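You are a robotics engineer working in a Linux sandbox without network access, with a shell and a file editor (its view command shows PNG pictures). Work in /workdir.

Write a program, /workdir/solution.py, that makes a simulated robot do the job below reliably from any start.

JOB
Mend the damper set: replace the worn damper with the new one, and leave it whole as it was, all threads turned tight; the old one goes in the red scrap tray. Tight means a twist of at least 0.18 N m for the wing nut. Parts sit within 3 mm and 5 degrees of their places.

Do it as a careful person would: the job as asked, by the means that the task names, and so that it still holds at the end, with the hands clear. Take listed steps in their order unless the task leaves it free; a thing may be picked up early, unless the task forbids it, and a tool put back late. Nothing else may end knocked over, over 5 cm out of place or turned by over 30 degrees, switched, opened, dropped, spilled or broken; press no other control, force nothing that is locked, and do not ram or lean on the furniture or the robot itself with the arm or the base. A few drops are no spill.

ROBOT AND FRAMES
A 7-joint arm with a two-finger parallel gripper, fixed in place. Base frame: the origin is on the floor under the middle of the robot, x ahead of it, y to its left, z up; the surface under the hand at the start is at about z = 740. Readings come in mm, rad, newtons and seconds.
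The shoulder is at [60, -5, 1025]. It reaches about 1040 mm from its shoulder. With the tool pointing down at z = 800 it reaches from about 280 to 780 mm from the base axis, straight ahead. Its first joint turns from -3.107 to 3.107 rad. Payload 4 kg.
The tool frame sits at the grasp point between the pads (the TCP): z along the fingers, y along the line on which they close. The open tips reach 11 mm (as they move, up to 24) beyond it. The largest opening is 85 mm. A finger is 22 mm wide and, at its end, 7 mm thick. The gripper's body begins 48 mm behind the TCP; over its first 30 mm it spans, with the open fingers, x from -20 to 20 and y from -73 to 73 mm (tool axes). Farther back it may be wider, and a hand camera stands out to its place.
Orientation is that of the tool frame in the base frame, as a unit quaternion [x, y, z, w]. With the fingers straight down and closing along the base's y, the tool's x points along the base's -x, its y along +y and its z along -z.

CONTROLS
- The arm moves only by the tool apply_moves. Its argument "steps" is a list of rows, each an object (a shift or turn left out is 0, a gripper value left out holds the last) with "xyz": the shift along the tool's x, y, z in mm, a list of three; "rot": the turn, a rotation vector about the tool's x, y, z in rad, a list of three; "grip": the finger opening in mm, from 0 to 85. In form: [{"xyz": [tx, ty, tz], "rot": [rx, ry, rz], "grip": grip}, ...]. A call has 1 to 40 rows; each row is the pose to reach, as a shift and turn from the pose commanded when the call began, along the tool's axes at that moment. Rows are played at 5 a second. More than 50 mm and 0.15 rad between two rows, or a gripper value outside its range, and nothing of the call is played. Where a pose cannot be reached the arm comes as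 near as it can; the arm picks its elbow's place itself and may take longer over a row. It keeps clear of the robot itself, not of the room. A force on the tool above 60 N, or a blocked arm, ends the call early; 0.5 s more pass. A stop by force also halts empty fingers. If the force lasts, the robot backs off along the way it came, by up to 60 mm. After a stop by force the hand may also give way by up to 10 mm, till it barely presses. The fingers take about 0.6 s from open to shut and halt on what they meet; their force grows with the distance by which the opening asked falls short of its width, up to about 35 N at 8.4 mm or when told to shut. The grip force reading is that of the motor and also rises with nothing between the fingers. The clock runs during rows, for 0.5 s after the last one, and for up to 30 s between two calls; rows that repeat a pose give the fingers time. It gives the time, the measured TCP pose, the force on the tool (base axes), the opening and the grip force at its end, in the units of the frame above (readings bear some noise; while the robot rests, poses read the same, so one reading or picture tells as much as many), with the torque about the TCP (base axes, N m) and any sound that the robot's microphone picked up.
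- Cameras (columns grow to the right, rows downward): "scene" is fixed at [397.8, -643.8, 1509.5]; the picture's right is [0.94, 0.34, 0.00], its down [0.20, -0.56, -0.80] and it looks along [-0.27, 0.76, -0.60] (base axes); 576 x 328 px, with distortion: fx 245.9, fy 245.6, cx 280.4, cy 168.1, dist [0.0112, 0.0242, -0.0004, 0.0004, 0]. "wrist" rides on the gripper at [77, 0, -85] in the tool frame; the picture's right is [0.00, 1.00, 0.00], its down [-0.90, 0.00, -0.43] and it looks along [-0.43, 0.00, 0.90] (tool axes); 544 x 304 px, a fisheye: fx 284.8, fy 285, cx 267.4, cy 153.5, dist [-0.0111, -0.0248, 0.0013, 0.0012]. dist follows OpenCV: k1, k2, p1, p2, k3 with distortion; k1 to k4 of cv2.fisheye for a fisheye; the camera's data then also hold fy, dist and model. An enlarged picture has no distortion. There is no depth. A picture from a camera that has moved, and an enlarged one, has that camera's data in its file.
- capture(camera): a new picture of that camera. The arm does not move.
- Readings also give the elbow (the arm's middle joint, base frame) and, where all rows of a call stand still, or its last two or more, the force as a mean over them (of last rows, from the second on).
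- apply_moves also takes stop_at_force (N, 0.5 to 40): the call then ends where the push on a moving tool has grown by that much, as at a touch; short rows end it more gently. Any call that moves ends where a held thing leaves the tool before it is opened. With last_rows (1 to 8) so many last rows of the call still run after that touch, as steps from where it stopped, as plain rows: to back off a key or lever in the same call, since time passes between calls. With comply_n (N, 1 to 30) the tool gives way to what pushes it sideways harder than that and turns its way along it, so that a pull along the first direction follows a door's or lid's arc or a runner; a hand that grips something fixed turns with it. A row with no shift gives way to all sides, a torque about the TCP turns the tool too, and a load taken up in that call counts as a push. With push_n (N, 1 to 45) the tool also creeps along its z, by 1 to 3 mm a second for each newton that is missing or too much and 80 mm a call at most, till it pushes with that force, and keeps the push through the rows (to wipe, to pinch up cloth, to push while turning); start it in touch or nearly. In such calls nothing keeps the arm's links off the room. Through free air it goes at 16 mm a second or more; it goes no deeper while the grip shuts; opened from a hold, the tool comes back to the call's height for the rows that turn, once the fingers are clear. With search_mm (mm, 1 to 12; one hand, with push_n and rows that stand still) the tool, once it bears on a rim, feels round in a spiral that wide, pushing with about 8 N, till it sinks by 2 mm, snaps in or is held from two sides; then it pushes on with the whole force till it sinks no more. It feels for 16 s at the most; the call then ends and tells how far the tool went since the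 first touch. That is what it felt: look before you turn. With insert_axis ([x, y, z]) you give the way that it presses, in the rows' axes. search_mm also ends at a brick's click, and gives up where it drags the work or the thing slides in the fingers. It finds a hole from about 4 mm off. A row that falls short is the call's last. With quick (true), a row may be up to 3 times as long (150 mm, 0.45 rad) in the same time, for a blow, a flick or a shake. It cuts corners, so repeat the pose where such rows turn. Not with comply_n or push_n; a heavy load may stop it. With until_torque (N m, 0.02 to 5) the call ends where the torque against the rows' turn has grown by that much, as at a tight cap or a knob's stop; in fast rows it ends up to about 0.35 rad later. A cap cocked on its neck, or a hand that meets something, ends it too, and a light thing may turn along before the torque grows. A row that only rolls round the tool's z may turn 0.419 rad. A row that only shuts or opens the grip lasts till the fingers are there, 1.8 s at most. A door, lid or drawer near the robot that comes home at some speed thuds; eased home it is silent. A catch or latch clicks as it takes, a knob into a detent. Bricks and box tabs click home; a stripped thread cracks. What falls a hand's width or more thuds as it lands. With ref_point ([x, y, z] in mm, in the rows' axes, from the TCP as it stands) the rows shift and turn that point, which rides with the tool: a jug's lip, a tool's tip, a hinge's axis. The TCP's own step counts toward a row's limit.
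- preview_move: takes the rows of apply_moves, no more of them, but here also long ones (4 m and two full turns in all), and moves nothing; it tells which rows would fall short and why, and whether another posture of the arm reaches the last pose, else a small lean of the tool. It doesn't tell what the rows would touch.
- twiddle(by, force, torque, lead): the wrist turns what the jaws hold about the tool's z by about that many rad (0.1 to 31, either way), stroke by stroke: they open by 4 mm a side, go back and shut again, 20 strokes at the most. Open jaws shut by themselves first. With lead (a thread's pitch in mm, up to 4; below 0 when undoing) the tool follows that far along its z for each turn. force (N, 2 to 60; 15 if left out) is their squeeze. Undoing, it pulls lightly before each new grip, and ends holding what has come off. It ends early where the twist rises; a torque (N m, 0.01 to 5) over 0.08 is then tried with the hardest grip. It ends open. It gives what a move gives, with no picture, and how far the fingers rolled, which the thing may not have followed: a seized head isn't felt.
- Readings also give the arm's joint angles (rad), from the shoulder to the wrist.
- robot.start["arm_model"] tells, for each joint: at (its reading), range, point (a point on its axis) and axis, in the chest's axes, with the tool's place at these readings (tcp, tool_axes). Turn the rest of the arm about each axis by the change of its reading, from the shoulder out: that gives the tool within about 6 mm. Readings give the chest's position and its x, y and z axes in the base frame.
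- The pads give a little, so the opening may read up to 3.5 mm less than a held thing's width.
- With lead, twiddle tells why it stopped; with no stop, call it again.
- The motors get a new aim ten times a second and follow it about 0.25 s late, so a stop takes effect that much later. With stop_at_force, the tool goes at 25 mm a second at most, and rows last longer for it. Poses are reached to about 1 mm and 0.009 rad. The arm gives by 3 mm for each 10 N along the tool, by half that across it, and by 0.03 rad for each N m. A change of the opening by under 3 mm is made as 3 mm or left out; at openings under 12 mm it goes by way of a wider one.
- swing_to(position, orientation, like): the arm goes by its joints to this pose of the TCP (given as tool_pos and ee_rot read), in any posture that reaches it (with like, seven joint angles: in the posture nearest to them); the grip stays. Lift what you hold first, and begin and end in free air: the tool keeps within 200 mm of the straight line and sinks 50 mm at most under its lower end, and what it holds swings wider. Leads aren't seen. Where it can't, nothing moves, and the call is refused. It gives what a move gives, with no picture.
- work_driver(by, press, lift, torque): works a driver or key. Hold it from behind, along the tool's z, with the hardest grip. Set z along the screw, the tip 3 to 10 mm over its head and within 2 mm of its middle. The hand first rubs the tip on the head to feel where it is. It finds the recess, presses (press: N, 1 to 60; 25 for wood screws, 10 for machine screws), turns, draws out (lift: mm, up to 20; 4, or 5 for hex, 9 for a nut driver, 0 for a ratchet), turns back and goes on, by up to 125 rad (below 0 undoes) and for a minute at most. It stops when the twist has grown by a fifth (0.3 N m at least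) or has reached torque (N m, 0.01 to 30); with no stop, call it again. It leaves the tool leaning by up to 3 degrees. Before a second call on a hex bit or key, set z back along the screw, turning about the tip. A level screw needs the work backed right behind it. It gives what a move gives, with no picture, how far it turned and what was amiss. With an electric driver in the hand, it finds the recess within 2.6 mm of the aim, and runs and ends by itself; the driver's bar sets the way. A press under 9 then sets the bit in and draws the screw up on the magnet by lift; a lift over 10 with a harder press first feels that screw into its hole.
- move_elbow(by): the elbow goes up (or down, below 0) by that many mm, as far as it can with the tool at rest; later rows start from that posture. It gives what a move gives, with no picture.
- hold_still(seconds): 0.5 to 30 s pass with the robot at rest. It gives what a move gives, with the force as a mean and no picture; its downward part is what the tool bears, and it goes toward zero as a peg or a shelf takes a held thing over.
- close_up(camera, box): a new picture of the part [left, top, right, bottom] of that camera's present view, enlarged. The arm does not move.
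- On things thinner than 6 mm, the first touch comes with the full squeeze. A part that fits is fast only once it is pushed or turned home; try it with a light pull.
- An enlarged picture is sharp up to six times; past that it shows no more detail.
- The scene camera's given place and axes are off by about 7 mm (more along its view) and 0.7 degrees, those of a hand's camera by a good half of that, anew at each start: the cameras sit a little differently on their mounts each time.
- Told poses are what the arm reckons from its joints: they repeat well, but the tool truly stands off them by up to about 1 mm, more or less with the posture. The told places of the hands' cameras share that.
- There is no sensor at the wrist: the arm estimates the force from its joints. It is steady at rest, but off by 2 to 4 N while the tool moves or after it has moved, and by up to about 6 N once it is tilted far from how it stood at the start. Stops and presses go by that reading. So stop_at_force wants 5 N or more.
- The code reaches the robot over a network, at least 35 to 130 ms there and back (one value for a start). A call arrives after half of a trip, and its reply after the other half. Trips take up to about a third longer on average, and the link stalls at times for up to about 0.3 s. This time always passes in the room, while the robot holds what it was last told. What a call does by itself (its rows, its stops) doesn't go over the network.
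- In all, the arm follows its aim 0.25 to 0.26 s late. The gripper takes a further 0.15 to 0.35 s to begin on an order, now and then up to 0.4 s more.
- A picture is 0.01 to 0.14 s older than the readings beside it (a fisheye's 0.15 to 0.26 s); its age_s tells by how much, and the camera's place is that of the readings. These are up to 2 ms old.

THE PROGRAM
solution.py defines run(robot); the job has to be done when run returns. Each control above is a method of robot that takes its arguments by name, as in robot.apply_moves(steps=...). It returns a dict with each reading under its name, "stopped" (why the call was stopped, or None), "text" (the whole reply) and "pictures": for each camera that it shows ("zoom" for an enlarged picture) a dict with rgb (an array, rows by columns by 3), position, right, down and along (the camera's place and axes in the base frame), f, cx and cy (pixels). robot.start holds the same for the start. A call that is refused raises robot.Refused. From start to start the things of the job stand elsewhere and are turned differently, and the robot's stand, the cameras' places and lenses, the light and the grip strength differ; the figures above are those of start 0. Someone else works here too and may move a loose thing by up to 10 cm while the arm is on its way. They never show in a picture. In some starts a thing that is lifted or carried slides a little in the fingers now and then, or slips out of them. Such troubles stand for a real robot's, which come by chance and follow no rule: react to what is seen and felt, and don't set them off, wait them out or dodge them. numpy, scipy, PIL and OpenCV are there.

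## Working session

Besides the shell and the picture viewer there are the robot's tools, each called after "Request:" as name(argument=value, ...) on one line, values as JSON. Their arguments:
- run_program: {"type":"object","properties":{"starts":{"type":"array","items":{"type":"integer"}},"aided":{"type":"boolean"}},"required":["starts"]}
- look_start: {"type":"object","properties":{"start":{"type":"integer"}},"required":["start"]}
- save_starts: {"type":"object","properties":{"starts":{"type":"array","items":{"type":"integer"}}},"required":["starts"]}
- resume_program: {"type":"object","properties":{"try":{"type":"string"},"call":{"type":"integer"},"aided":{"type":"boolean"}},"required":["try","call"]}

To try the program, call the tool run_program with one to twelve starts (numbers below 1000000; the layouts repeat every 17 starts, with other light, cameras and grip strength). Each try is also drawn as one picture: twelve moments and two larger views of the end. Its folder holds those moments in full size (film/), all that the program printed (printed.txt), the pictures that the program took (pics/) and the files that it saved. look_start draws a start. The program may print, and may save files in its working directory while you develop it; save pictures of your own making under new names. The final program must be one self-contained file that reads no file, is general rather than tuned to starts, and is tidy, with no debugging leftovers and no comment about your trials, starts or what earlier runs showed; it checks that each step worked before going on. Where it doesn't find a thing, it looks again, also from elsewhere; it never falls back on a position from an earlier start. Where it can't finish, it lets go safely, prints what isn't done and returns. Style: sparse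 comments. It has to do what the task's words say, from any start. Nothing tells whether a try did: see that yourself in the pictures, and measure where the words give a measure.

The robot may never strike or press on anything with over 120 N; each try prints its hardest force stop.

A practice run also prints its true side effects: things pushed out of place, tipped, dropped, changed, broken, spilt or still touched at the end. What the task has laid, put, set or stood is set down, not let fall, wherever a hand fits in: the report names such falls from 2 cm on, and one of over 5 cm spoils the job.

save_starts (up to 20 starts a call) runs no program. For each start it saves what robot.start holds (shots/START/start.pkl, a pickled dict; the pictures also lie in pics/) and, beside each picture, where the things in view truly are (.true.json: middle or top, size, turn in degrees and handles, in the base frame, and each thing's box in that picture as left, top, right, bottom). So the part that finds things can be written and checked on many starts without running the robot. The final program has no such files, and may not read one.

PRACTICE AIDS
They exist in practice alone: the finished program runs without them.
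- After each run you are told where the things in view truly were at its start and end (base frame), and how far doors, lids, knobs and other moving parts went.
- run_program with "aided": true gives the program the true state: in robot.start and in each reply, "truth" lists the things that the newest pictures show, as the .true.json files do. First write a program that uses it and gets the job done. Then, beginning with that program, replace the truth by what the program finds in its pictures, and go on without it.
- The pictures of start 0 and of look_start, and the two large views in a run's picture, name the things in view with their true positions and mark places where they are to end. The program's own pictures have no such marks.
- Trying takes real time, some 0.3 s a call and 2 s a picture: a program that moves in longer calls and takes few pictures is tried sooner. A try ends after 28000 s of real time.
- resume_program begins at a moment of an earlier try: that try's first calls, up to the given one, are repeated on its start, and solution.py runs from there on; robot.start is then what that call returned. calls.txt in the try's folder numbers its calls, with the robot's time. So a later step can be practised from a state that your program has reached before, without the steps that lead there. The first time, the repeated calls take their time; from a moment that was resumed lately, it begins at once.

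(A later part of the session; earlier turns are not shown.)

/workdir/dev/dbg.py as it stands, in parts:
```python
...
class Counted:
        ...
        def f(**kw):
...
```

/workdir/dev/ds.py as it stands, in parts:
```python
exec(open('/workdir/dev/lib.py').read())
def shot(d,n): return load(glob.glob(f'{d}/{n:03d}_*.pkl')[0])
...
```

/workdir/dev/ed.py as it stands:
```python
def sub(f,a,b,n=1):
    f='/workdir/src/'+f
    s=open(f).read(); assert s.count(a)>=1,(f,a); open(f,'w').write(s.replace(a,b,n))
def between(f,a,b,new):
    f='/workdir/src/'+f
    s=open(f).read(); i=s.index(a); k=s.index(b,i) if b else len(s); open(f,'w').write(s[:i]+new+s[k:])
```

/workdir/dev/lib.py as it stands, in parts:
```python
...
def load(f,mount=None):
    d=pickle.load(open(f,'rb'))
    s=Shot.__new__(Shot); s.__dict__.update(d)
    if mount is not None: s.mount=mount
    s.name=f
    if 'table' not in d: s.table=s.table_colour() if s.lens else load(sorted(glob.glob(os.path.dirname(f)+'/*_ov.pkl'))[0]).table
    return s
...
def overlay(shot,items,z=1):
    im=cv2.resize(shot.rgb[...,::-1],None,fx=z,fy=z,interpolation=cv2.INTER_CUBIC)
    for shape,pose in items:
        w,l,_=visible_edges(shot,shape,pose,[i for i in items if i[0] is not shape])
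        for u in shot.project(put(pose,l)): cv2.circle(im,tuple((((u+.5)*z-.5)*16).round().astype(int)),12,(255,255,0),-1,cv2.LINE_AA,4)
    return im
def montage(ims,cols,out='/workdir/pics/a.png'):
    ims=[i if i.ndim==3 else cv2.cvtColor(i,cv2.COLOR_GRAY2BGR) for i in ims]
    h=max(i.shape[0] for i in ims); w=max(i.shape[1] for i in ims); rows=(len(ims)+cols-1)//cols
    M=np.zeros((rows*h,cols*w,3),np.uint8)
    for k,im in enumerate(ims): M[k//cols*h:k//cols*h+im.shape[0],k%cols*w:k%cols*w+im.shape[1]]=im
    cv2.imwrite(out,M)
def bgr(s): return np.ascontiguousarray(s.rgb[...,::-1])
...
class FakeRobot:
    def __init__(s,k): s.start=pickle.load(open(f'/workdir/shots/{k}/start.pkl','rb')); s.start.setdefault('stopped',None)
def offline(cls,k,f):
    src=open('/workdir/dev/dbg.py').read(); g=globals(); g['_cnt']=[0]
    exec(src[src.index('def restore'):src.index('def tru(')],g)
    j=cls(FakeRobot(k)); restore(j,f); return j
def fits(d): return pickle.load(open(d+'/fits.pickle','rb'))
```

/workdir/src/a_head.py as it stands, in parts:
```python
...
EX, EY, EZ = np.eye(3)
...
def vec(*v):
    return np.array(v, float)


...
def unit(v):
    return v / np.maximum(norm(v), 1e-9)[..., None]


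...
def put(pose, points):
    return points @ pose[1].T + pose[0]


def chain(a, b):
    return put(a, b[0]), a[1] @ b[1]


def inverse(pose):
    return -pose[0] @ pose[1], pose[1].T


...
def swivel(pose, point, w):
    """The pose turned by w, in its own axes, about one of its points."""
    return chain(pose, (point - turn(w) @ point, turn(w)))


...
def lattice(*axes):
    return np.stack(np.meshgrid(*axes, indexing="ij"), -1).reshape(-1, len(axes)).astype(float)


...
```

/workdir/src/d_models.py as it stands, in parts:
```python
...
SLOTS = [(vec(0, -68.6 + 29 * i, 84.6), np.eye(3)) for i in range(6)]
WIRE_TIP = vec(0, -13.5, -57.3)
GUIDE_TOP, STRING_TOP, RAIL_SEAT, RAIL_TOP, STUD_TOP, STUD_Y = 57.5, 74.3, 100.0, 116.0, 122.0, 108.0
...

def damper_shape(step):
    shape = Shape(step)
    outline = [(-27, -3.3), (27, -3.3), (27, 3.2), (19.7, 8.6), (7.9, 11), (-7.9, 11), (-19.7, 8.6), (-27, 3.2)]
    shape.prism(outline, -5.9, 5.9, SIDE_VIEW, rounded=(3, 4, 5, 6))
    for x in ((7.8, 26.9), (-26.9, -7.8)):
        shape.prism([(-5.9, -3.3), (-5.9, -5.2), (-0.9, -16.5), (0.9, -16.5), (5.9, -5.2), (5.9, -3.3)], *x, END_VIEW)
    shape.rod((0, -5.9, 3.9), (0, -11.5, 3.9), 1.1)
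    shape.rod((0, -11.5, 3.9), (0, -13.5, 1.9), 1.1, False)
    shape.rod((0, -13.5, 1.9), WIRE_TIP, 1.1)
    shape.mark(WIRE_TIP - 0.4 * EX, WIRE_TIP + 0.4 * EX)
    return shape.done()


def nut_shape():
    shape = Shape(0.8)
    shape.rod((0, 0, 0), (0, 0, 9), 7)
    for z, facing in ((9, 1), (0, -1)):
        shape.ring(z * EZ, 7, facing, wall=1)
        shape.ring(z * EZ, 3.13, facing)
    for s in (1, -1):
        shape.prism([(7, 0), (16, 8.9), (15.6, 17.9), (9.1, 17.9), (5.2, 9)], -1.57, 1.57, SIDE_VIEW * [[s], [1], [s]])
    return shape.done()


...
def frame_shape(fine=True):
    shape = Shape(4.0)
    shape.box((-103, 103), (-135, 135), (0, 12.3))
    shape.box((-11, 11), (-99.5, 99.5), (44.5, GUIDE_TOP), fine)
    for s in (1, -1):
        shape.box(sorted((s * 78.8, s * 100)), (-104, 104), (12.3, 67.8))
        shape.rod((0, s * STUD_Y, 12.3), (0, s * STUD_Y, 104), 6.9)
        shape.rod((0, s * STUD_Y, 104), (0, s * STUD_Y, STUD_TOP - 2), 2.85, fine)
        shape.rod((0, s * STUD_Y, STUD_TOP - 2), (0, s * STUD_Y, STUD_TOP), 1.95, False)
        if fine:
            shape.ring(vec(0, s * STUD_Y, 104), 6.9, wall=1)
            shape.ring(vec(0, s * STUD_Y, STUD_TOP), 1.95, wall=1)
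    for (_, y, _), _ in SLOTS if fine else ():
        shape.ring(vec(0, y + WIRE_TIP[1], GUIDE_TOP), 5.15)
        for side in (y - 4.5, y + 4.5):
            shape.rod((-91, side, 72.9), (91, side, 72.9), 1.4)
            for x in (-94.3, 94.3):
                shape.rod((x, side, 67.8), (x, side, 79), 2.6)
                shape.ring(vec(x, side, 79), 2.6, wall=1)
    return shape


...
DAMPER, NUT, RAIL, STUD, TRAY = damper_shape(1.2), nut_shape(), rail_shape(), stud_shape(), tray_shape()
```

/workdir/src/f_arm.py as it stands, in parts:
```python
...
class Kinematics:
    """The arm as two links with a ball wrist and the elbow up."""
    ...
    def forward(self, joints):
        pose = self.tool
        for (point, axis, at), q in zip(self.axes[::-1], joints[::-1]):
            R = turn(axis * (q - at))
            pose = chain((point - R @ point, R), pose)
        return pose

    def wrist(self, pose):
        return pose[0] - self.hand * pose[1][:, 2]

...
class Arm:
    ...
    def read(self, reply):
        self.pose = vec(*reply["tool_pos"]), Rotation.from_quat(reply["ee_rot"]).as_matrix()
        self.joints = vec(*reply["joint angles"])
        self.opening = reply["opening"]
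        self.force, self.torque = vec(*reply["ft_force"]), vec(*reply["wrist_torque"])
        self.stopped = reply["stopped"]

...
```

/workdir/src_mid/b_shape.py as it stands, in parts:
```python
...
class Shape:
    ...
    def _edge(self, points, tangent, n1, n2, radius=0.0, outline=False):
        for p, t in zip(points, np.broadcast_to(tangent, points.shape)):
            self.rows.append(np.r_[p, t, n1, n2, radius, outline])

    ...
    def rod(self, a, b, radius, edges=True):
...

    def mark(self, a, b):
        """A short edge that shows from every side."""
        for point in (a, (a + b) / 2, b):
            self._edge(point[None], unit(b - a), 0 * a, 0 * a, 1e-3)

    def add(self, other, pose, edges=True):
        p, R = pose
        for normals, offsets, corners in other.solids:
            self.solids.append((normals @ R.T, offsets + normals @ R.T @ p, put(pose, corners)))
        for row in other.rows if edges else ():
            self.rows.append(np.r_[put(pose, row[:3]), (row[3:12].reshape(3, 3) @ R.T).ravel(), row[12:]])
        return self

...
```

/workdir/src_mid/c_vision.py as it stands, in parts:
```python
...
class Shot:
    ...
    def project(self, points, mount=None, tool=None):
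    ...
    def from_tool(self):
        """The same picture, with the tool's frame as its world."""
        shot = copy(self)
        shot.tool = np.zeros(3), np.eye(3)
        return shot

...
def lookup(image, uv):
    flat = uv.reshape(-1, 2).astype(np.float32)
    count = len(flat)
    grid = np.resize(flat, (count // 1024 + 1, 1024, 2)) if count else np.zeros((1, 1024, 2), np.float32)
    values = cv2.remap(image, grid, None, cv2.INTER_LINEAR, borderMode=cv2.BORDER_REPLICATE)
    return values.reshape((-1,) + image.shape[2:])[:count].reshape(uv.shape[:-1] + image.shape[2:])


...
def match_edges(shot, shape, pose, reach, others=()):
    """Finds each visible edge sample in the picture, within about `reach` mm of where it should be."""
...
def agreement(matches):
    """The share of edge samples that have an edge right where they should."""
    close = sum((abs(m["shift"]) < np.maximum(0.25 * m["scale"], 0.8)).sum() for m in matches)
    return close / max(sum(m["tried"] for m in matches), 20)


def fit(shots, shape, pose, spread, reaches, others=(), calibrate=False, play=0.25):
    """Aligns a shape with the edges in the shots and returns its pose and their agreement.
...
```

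View /workdir/pics/a.png

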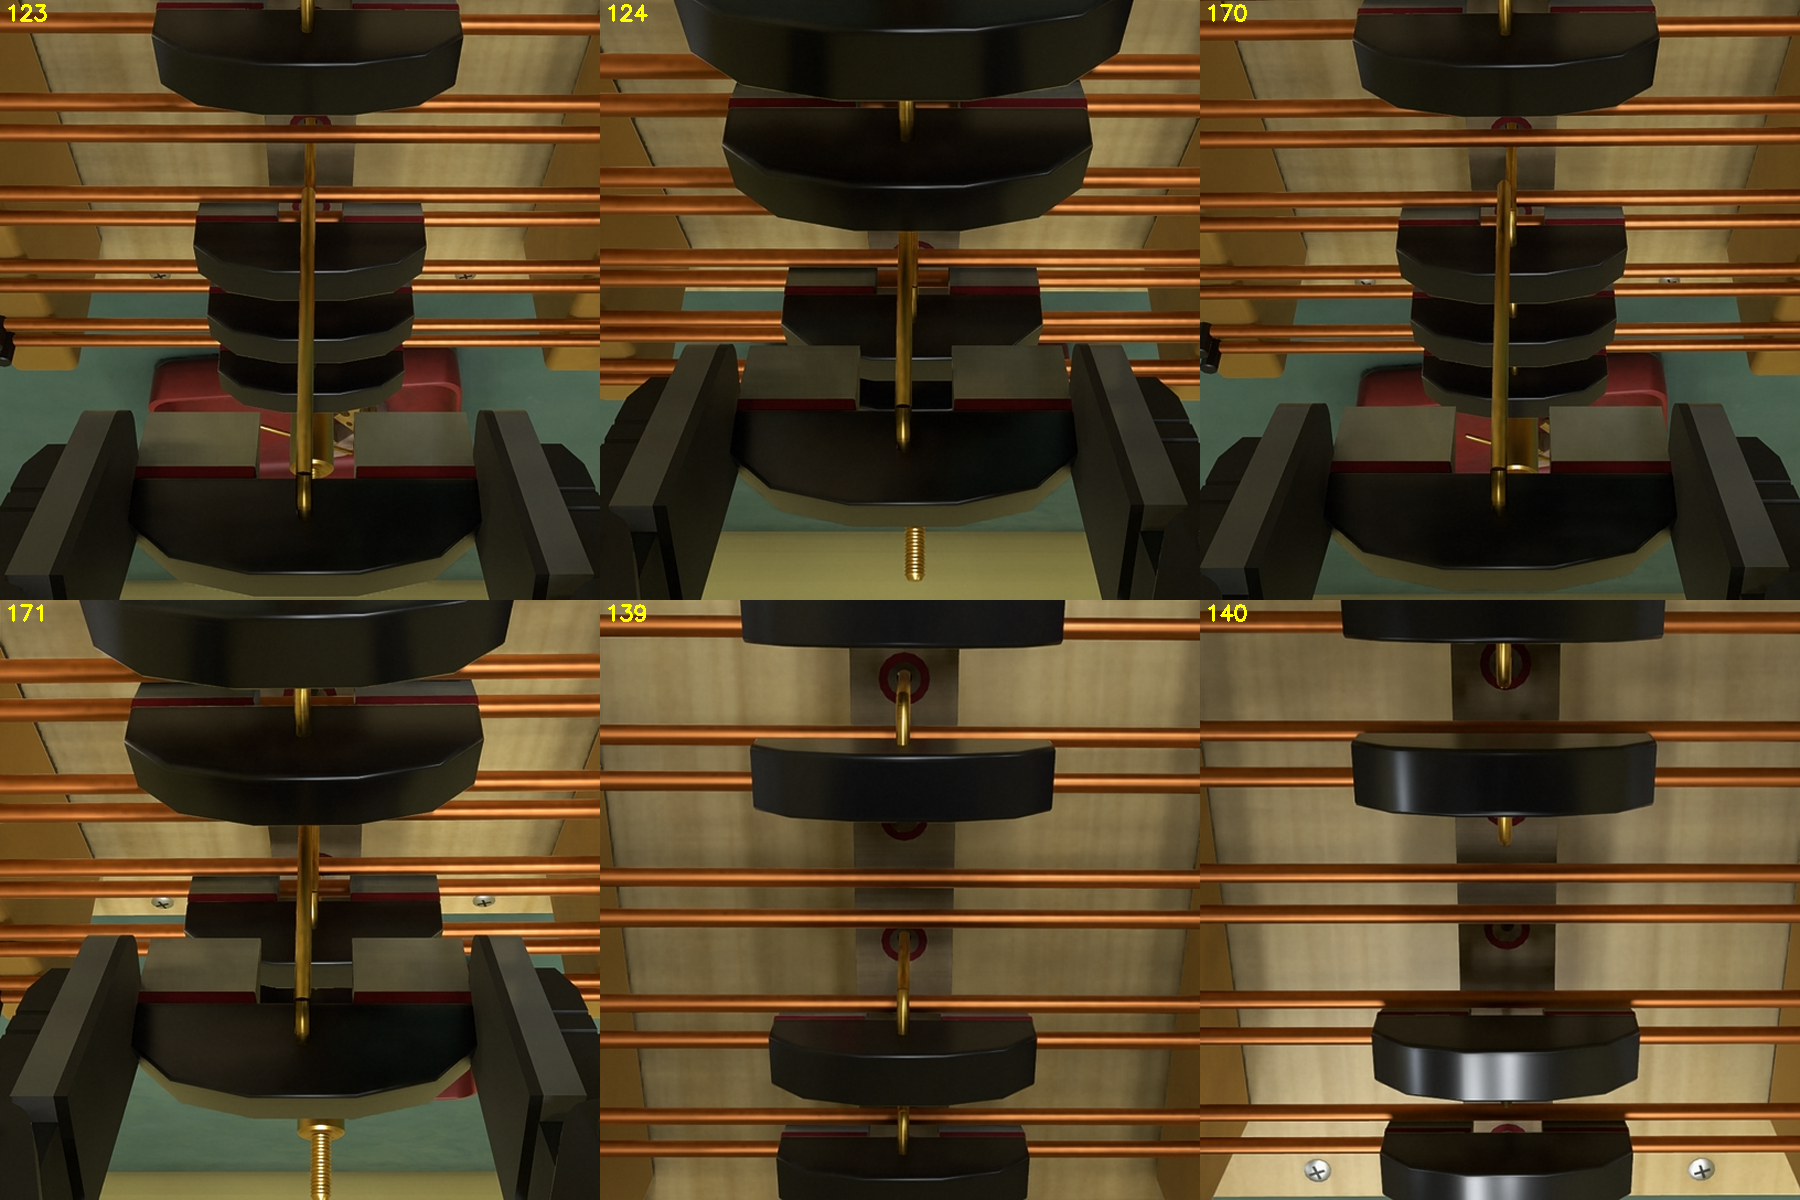

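```bash
cd /workdir && python - <<'EOF'
s=open('dev/lib.py').read()
i=s.index('def offline'); k=s.index('def fits')
s=s[:i]+'''def offline(k,f):
    robot=FakeRobot(k)
    class U(pickle.Unpickler):
        def persistent_load(s,n): return robot if n=='robot' else globals()[n]
    return U(open(f,'rb')).load()
def shot(run,n): return load(glob.glob(f'/workdir/runs/{run}/{n:03d}_*.pkl')[0])
def fit_of(run,n,name=None): return [f for f in fits('/workdir/runs/'+run) if n in [x[0] for x in f[3]] and name in (None,f[2])]
'''+s[k:]
open('dev/lib.py','w').write(s)
EOF
cat > /tmp/t.py <<'EOF'
exec(open('/workdir/dev/lib.py').read())
run='030_start17'
g0=fit_of(run,122,'DAMPER')[-1][4][0]
ims=[]
for n in (122,123,126,127,169,170):
    s=shot(run,n).from_tool(); g=fit_of(run,n,'DAMPER')[-1][4][0]
    print(n,g[1][2],agreement([match_edges(s,DAMPER,g,0.3)]),agreement([match_edges(s,DAMPER,g0,0.3)]))
    uv=s.project(put(g,WIRE_TIP[None]))[0].astype(int)
    im=overlay(s,[(DAMPER,g)],3)
    u=(uv*3); im=cv2.copyMakeBorder(im,300,300,300,300,0)
    ims.append(im[u[1]+100:u[1]+500,u[0]+150:u[0]+450])
montage(ims,6)
k=Kinematics(FakeRobot(17).start); print(k.hand,k.upper,k.fore,k.shoulder)
j=offline(17,'/workdir/runs/030_start17/state_worn_out_785.pickle'); print(j.slot)
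q=vec(0.49,1.3,-0.01,1.03,-0.88,1.55,2.47); P=k.forward(q); print(P[0],k.wrist(P))
EOF
python /tmp/t.py; python -c "
import pickle; print(pickle.load(open('/workdir/shots/17/start.pkl','rb'))['arm_model'])"
```

```text
122 [ 0.    0.5  -0.86] 0.8798586572438163 0.8798586572438163
123 [ 0.    0.53 -0.85] 0.9142857142857143 0.8197879858657244
126 [ 0.    0.54 -0.84] 0.8673835125448028 0.7950530035335689
127 [ 0.    0.54 -0.84] 0.8745519713261649 0.8056537102473498
169 [ 0.01  0.48 -0.88] 0.8754448398576512 0.6855123674911661
170 [ 0.01  0.48 -0.88] 0.8191489361702128 0.4628975265017668
309.5000161550884 420.70885419729393 314.47893411165074 [  59.8   -0.1 1024.9]
2
[388.05 450.92 776.29] [616.98 301.55 921.45]
{'at': [1.05907, 0.28955, -0.05428, 1.44688, 0.01641, 1.40551, 2.02772], 'range': [[-3.05433, 3.05433], [-2.19911, 2.19911], [-3.05433, 3.05433], [0.03491, 2.53073], [-3.05433, 3.05433], [-2.04204, 2.04204], [-3.05433, 3.05433]], 'point': [[60.0, 0.0, -128.4], [64.7, -2.6, 0.0], [99.7, 46.6, 201.6], [123.4, 101.8, 403.3], [208.4, 289.1, 369.2], [254.4, 383.0, 351.7], [254.3, 383.0, 184.3]], 'axis': [[0.0, 0.0, 1.0], [-0.8719, 0.4897, 0.0], [-0.1399, -0.249, -0.9584], [-0.8961, 0.4437, 0.0155], [-0.4354, -0.8851, 0.1645], [-0.8974, 0.4413, -0.0008], [-0.0007, 0.0003, 1.0]], 'slides': [False, False, False, False, False, False, False], 'tcp': [254.4, 382.9, 42.2], 'tool_axes': [[-1.0, 0.0001, -0.0007], [0.0001, 1.0, -0.0003], [0.0007, -0.0003, -1.0]]}
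```

View /workdir/pics/a.png

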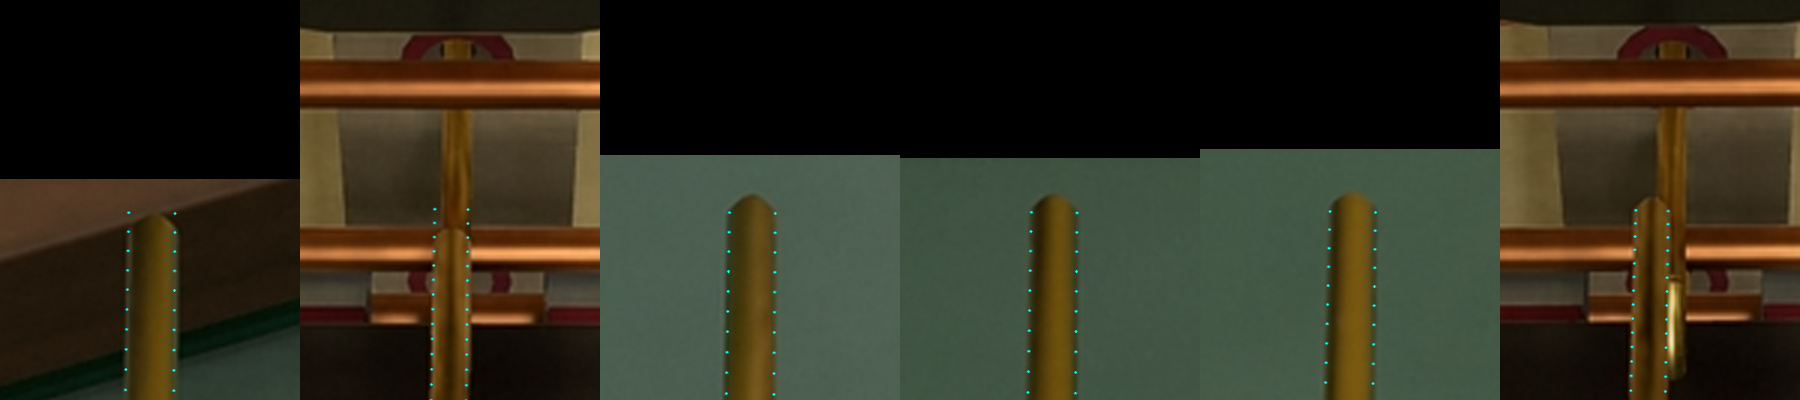

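```bash
cd /workdir && cat > /tmp/t.py <<'EOF'
exec(open('/workdir/dev/lib.py').read())
run='030_start17'
g0=fit_of(run,126,'DAMPER')[-1][4][0]
ims=[]
P=lattice(np.arange(-62,14,0.1),[-13.5],np.arange(-12,12,0.1))[:,::-1].reshape(760,240,3)
for n in (122,123,124,126,169,170):
    s=shot(run,n).from_tool()
    im=lookup(bgr(s),s.project(put(g0,P)))
    im=np.uint8(255*(im/255)**0.6)
    for y in range(0,760,50): im[y,:20]=255
    ims.append(im)
s=shot(run,140); j=offline(17,'/workdir/runs/030_start17/state_worn_out_785.pickle')
c=put(chain(j.frame,SLOTS[2]),vec(0,-13.5,GUIDE_TOP+.8-84.6))
im=lookup(bgr(s),s.project(c+lattice(np.arange(-8,8,.04),np.arange(-8,8,.04),[0]).reshape(400,400,3)))
cv2.imwrite('/workdir/pics/b.png',np.uint8(255*(im/255)**0.45))
montage(ims,6)
a=cv2.imread('/workdir/pics/a.png'); b=cv2.imread('/workdir/pics/b.png'); b=np.vstack([b,np.zeros((360,400,3),np.uint8)])
cv2.imwrite('/workdir/pics/a.png',np.hstack([a,b]))
EOF
python /tmp/t.py
```

```text
(no output)
```

View /workdir/pics/a.png

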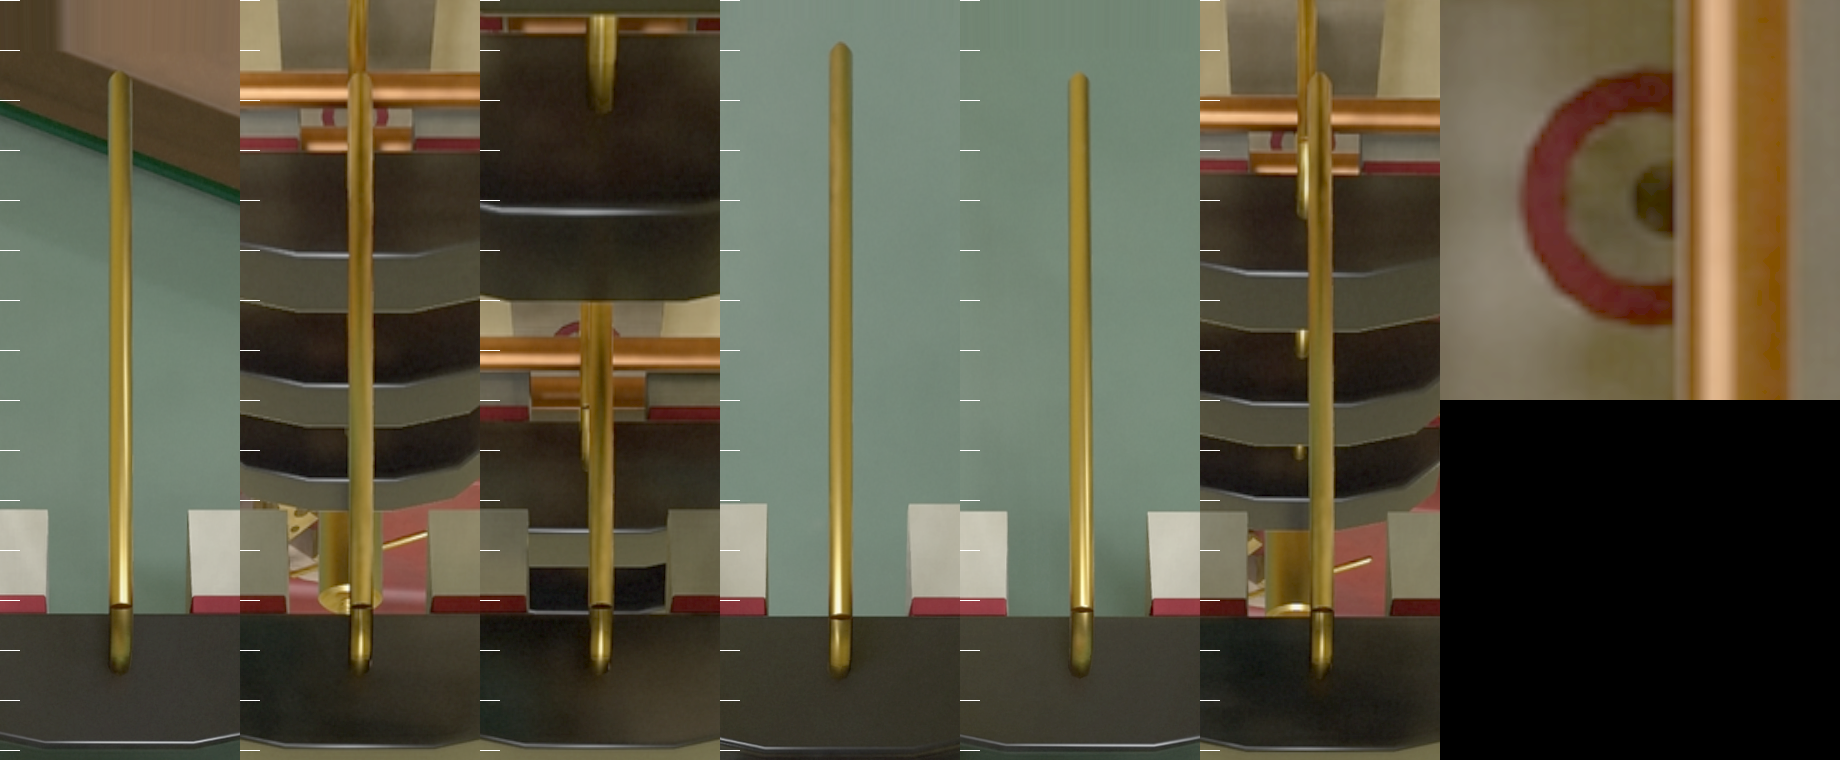

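```bash
cd /workdir && cat > /tmp/t.py <<'EOF'
exec(open('/workdir/dev/lib.py').read())
run='030_start17'
ims=[]
for n in (33,34,118,119,129,130,161,137,138,163):
    s=shot(run,n); f=fit_of(run,n,'DAMPER')[-1]; g=f[4][0]
    if 'in_hand' in f[1]: s=s.from_tool()
    else: s.tool=dict(f[3])[n]
    eye=put(inverse(g),s.eye); v=unit(eye-WIRE_TIP); side=unit(np.cross(v,EZ))
    L=lattice(np.arange(-4,6,.025),np.arange(-4,4,.025))
    P=(WIRE_TIP+np.outer(L[:,0],EZ)+np.outer(L[:,1],side)).reshape(400,320,3)
    im=lookup(bgr(s),s.project(put(g,P))); im=np.uint8(255*(im/255)**0.6)
    for y in range(0,400,40): im[y,:(60 if y==160 else 20)]=255
    cv2.putText(im,f'{n} {np.degrees(np.arccos(v[2])):.0f}',(150,20),0,0.7,(0,255,255),2)
    ims.append(im)
montage(ims,5)
EOF
python /tmp/t.py
```

```text
(no output)
```

View /workdir/pics/a.png

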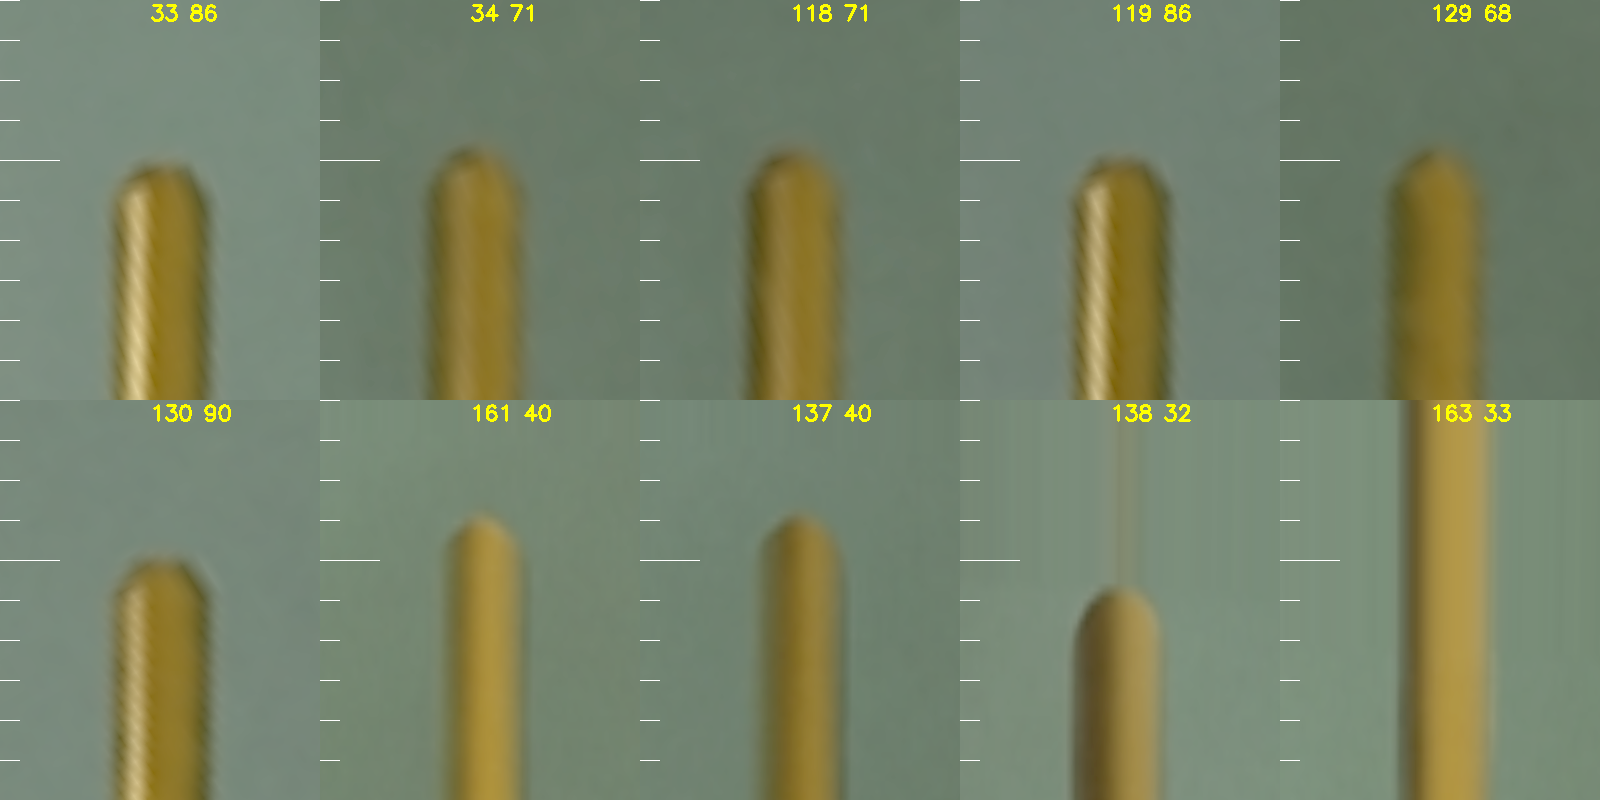

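```bash
cd /workdir && cat > /tmp/e.py <<'EOF'
exec(open('/workdir/dev/ed.py').read())
between('b_shape.py','    def mark(self','    def add(self','''    def knob(self, centre, radius, count):
        """The outline of an upright rod's round end, counted several times."""
        for tangent in (EX, -EX, EY, -EY):
            self._edge(np.tile(centre, (count, 1)), tangent, 0 * EZ, 0 * EZ, radius)

''')
sub('d_models.py','''    shape.rod((0, -13.5, 1.9), WIRE_TIP, 1.1)
    shape.mark(WIRE_TIP - 0.4 * EX, WIRE_TIP + 0.4 * EX)
''','''    shape.rod((0, -13.5, 1.9), WIRE_END, 1.1)
    shape.knob(WIRE_END, 1.1, int(12 / step ** 2))
''')
sub('d_models.py','WIRE_TIP = vec(0, -13.5, -57.3)','WIRE_END = vec(0, -13.5, -56.4)')
sub('d_models.py','WIRE_TIP[1]','WIRE_END[1]')
EOF
python /tmp/e.py; grep -n WIRE_TIP src/*.py
cat > /tmp/t.py <<'EOF'
exec(open('/workdir/dev/lib.py').read())
run='030_start17'
for n in (122,123,126,127,169,170):
    s=shot(run,n).from_tool(); g=fit_of(run,n,'DAMPER')[-1][4][0]
    out=[]
    for a in (-0.06,-0.03,0,0.03,0.06):
        p,sc=fit([s],DAMPER,swivel(g,0*EZ,a*EX),(0.6,0.6,0.4,0.015,0.015,0.015),(2,1.2,0.8,0.5,0.5))
        out.append(np.r_[put(p,WIRE_END)[[0,2]],sc])
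    print(n,np.degrees(np.arccos(unit(put(inverse(g),s.eye)-WIRE_END)[2])).round(),put(g,WIRE_END),*out)
EOF
python /tmp/t.py
```

```text
122 47.0 [33.22 -0.   56.72] [35.59 54.64  0.96] [35.35 54.84  0.95] [34.84 55.29  0.91] [31.86 57.79  0.89] [31.72 57.84  0.89]
123 49.0 [34.78  0.03 55.31] [36.13 54.04  0.86] [35.88 54.27  0.87] [35.58 54.54  0.87] [35.16 54.91  0.87] [31.69 57.87  0.81]
126 50.0 [35.15  0.1  54.73] [38.54 51.44  0.92] [37.9  52.09  0.89] [34.99 54.88  0.88] [34.91 54.9   0.89] [33.1  56.46  0.88]
127 49.0 [35.08  0.03 54.82] [38.5  51.49  0.96] [37.48 52.54  0.79] [34.88 55.01  0.88] [34.8  55.02  0.89] [32.88 56.65  0.86]
169 46.0 [31.8   0.17 57.61] [35.2  54.71  0.89] [34.49 55.35  0.9 ] [31.67 57.71  0.88] [31.59 57.71  0.89] [29.54 59.25  0.86]
170 47.0 [31.9   0.11 57.41] [35.58 54.19  0.89] [34.89 54.82  0.85] [31.81 57.48  0.82] [31.73 57.49  0.83] [29.62 59.11  0.79]
```

```bash
cd /workdir && cat > /tmp/t.py <<'EOF'
exec(open('/workdir/dev/lib.py').read())
run='030_start17'
ims=[]
s=shot(run,169).from_tool(); g=fit_of(run,169,'DAMPER')[-1][4][0]
s.rgb=np.uint8(255*(s.rgb/255)**0.55); s0=shot(run,169).from_tool()
for a in (-0.06,0.0):
    p,sc=fit([s0],DAMPER,swivel(g,0*EZ,a*EX),(0.6,0.6,0.4,0.015,0.015,0.015),(2,1.2,0.8,0.5,0.5))
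    im=overlay(s,[(DAMPER,p)],3); u=(s.project(p[0])*3).astype(int); print(im.shape,u,p[0])
    ims.append(im[u[1]-450:u[1]+300,u[0]-100:u[0]+800])
montage(ims,2)
EOF
python /tmp/t.py
```

```text
(1632, 1632, 3) [ 826 1284] [-6.76  0.11 14.68]
(1632, 1632, 3) [ 825 1292] [-7.06  0.06 14.54]
```

View /workdir/pics/a.png

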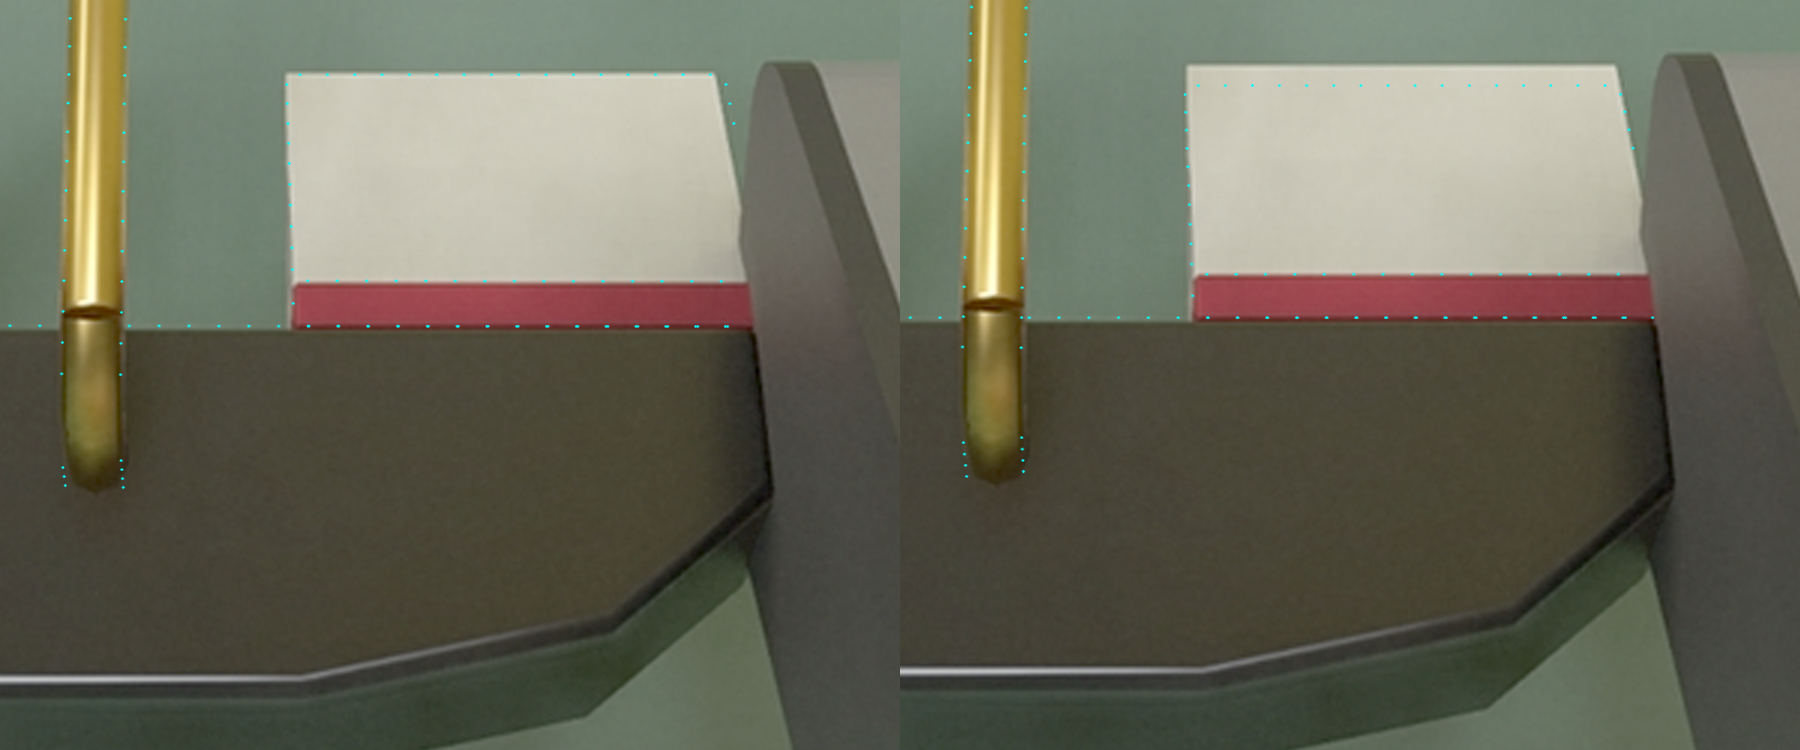

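```bash
cd /workdir && cat > /tmp/t.py <<'EOF'
exec(open('/workdir/dev/lib.py').read())
src=open('/workdir/src/d_models.py').read(); src=src[src.index('def damper_shape'):src.index('def nut_shape')]
data=[]
for run in ('030_start17','030_start19'):
    for f in fits('/workdir/runs/'+run):
        if f[2]=='DAMPER' and f[4][1]>0.56 and ('spy' in f[1] or 'reach_for<take<pick' in f[1] or 'reach_for<take<fetch' in f[1]):
            S=[shot(run,n) for n,_ in f[3]]
            data.append((S,f[4][0],f[1][:14]))
print(len(data))
for w in (0.9,1.4,1.9,2.4):
    for d in (16.2,16.5,16.9,17.3):
        exec(src.replace('(-0.9, -16.5), (0.9, -16.5)',f'(-{w}, -{d}), ({w}, -{d})')); D=damper_shape(1.2)
        sc=np.array([fit(S,D,p,(1,1,1,.02,.02,.02),(1.2,.8,.5))[1] for S,p,_ in data]); spy=np.array(['spy' in x[2] for x in data])
        print(w,d,sc[spy].mean().round(3),sc[~spy].mean().round(3))
EOF
python /tmp/t.py
```

```text
21
0.9 16.2 0.64 0.84
0.9 16.5 0.65 0.843
0.9 16.9 0.679 0.856
0.9 17.3 0.715 0.912
1.4 16.2 0.641 0.823
1.4 16.5 0.654 0.822
1.4 16.9 0.66 0.877
1.4 17.3 0.688 0.906
1.9 16.2 0.634 0.827
1.9 16.5 0.637 0.85
1.9 16.9 0.657 0.896
1.9 17.3 0.663 0.893
2.4 16.2 0.622 0.842
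2.4 16.5 0.628 0.887
2.4 16.9 0.657 0.887
2.4 17.3 0.634 0.816
```

```bash
cd /workdir && sed -i 's/for w in (0.9,1.4,1.9,2.4)/for w in (0.1,0.5,0.9)/; s/for d in (16.2,16.5,16.9,17.3)/for d in (17.3,17.6,17.9,18.3,18.7)/' /tmp/t.py && python /tmp/t.py
```

```text
21
0.1 17.3 0.697 0.851
0.1 17.6 0.708 0.884
0.1 17.9 0.689 0.914
0.1 18.3 0.673 0.868
0.1 18.7 0.661 0.839
0.5 17.3 0.708 0.862
0.5 17.6 0.702 0.901
0.5 17.9 0.67 0.894
0.5 18.3 0.657 0.85
0.5 18.7 0.655 0.837
0.9 17.3 0.715 0.912
0.9 17.6 0.703 0.907
0.9 17.9 0.657 0.867
0.9 18.3 0.648 0.835
0.9 18.7 0.641 0.826
```

```bash
cd /workdir && sed -i 's/(-0.9, -16.5), (0.9, -16.5)/(-0.9, -17.4), (0.9, -17.4)/' src/d_models.py && cat > /tmp/t.py <<'EOF'
exec(open('/workdir/dev/lib.py').read())
src=open('/workdir/src/d_models.py').read(); src=src[src.index('WIRE_END ='):src.index('def nut_shape')]
data=[]
for run in ('030_start17','030_start19'):
    for f in fits('/workdir/runs/'+run):
        if f[2]=='DAMPER' and f[4][1]>0.56 and ('spy' in f[1] or 'reach_for<take<pick' in f[1] or 'reach_for<take<fetch' in f[1]):
            S=[shot(run,n) for n,_ in f[3]]
            data.append((S,f[4][0],f[1][:14]))
def ev(s):
    g=dict(globals()); exec(s,g); D=g['damper_shape'](1.2)
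    sc=np.array([fit(S,D,p,(1,1,1,.02,.02,.02),(1.2,.8,.5))[1] for S,p,_ in data]); spy=np.array(['spy' in x[2] for x in data])
    return f'{sc[spy].mean():.3f}/{sc[~spy].mean():.3f}'
print(ev(src))
for key,vals in (('5.9',(5.5,5.7,6.1)),('-3.3',(-2.9,-3.1,-3.5)),('-5.2',(-5.0,-5.4)),(', 11)',(', 10.6)',', 11.4)')),('8.6',(8.2,9)),('3.2)',('2.8)','3.6)')),('-13.5',(-13.1,-13.9)),('1.1',(1.0,1.2)),('-56.4',(-56.1,-56.7)),('26.9',(26.6,27.1)),('7.8',(7.5,8.1))):
    print(key,[(v,ev(src.replace(key,str(v)))) for v in vals])
EOF
python /tmp/t.py
cat > /tmp/t2.py <<'EOF'
exec(open('/workdir/dev/lib.py').read())
run='030_start17'
for n in (122,123,124,126,127,169,170,171):
    s=shot(run,n).from_tool(); g=fit_of(run,n,'DAMPER')[-1][4][0]
    out=[]
    for a in (-0.06,-0.03,0,0.03,0.06):
        p,sc=fit([s],DAMPER,swivel(g,0*EZ,a*EX),(0.6,0.6,0.4,0.015,0.015,0.015),(2,1.2,0.8,0.5,0.5))
        out.append(np.r_[put(p,WIRE_END)[[0,2]],sc])
    print(n,*out)
EOF
python /tmp/t2.py
```

```text
0.706/0.910
5.9 [(5.5, '0.738/0.902'), (5.7, '0.726/0.921'), (6.1, '0.693/0.909')]
-3.3 [(-2.9, '0.686/0.916'), (-3.1, '0.696/0.908'), (-3.5, '0.718/0.901')]
-5.2 [(-5.0, '0.681/0.894'), (-5.4, '0.721/0.914')]
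, 11) [(', 10.6)', '0.698/0.900'), (', 11.4)', '0.728/0.898')]
8.6 [(8.2, '0.703/0.904'), (9, '0.721/0.913')]
3.2) [('2.8)', '0.690/0.911'), ('3.6)', '0.712/0.911')]
-13.5 [(-13.1, '0.697/0.914'), (-13.9, '0.711/0.894')]
1.1 [(1.0, '0.700/0.906'), (1.2, '0.694/0.890')]
-56.4 [(-56.1, '0.711/0.910'), (-56.7, '0.695/0.897')]
26.9 [(26.6, '0.672/0.897'), (27.1, '0.705/0.910')]
7.8 [(7.5, '0.671/0.860'), (8.1, '0.707/0.910')]
122 [35.62 54.61  0.84] [32.64 57.22  0.96] [32.12 57.66  0.99] [31.88 57.83  0.99] [31.8  57.84  0.99]
123 [37.39 52.81  0.78] [35.97 54.19  0.77] [32.94 56.88  0.89] [32.57 57.19  0.92] [32.06 57.62  0.92]
124 [37.95 52.28  0.72] [36.82 53.37  0.7 ] [35.86 54.3   0.71] [32.65 57.18  0.81] [32.59 57.19  0.79]
126 [35.84 54.12  0.97] [35.19 54.76  0.99] [35.05 54.86  0.99] [34.99 54.88  0.99] [34.94 54.88  0.98]
127 [35.71 54.27  0.93] [35.17 54.81  0.99] [34.97 54.96  0.99] [34.9  54.99  0.98] [34.84 54.99  0.98]
169 [32.39 57.2   0.93] [31.92 57.59  0.99] [31.74 57.71  0.99] [31.68 57.71  0.99] [31.61 57.71  0.99]
170 [33.   56.54  0.92] [32.35 57.1   0.9 ] [31.93 57.43  0.91] [31.84 57.46  0.91] [31.8  57.44  0.93]
171 [33.57 56.09  0.71] [32.41 57.08  0.79] [32.09 57.33  0.76] [31.99 57.37  0.77] [30.38 58.58  0.64]
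```

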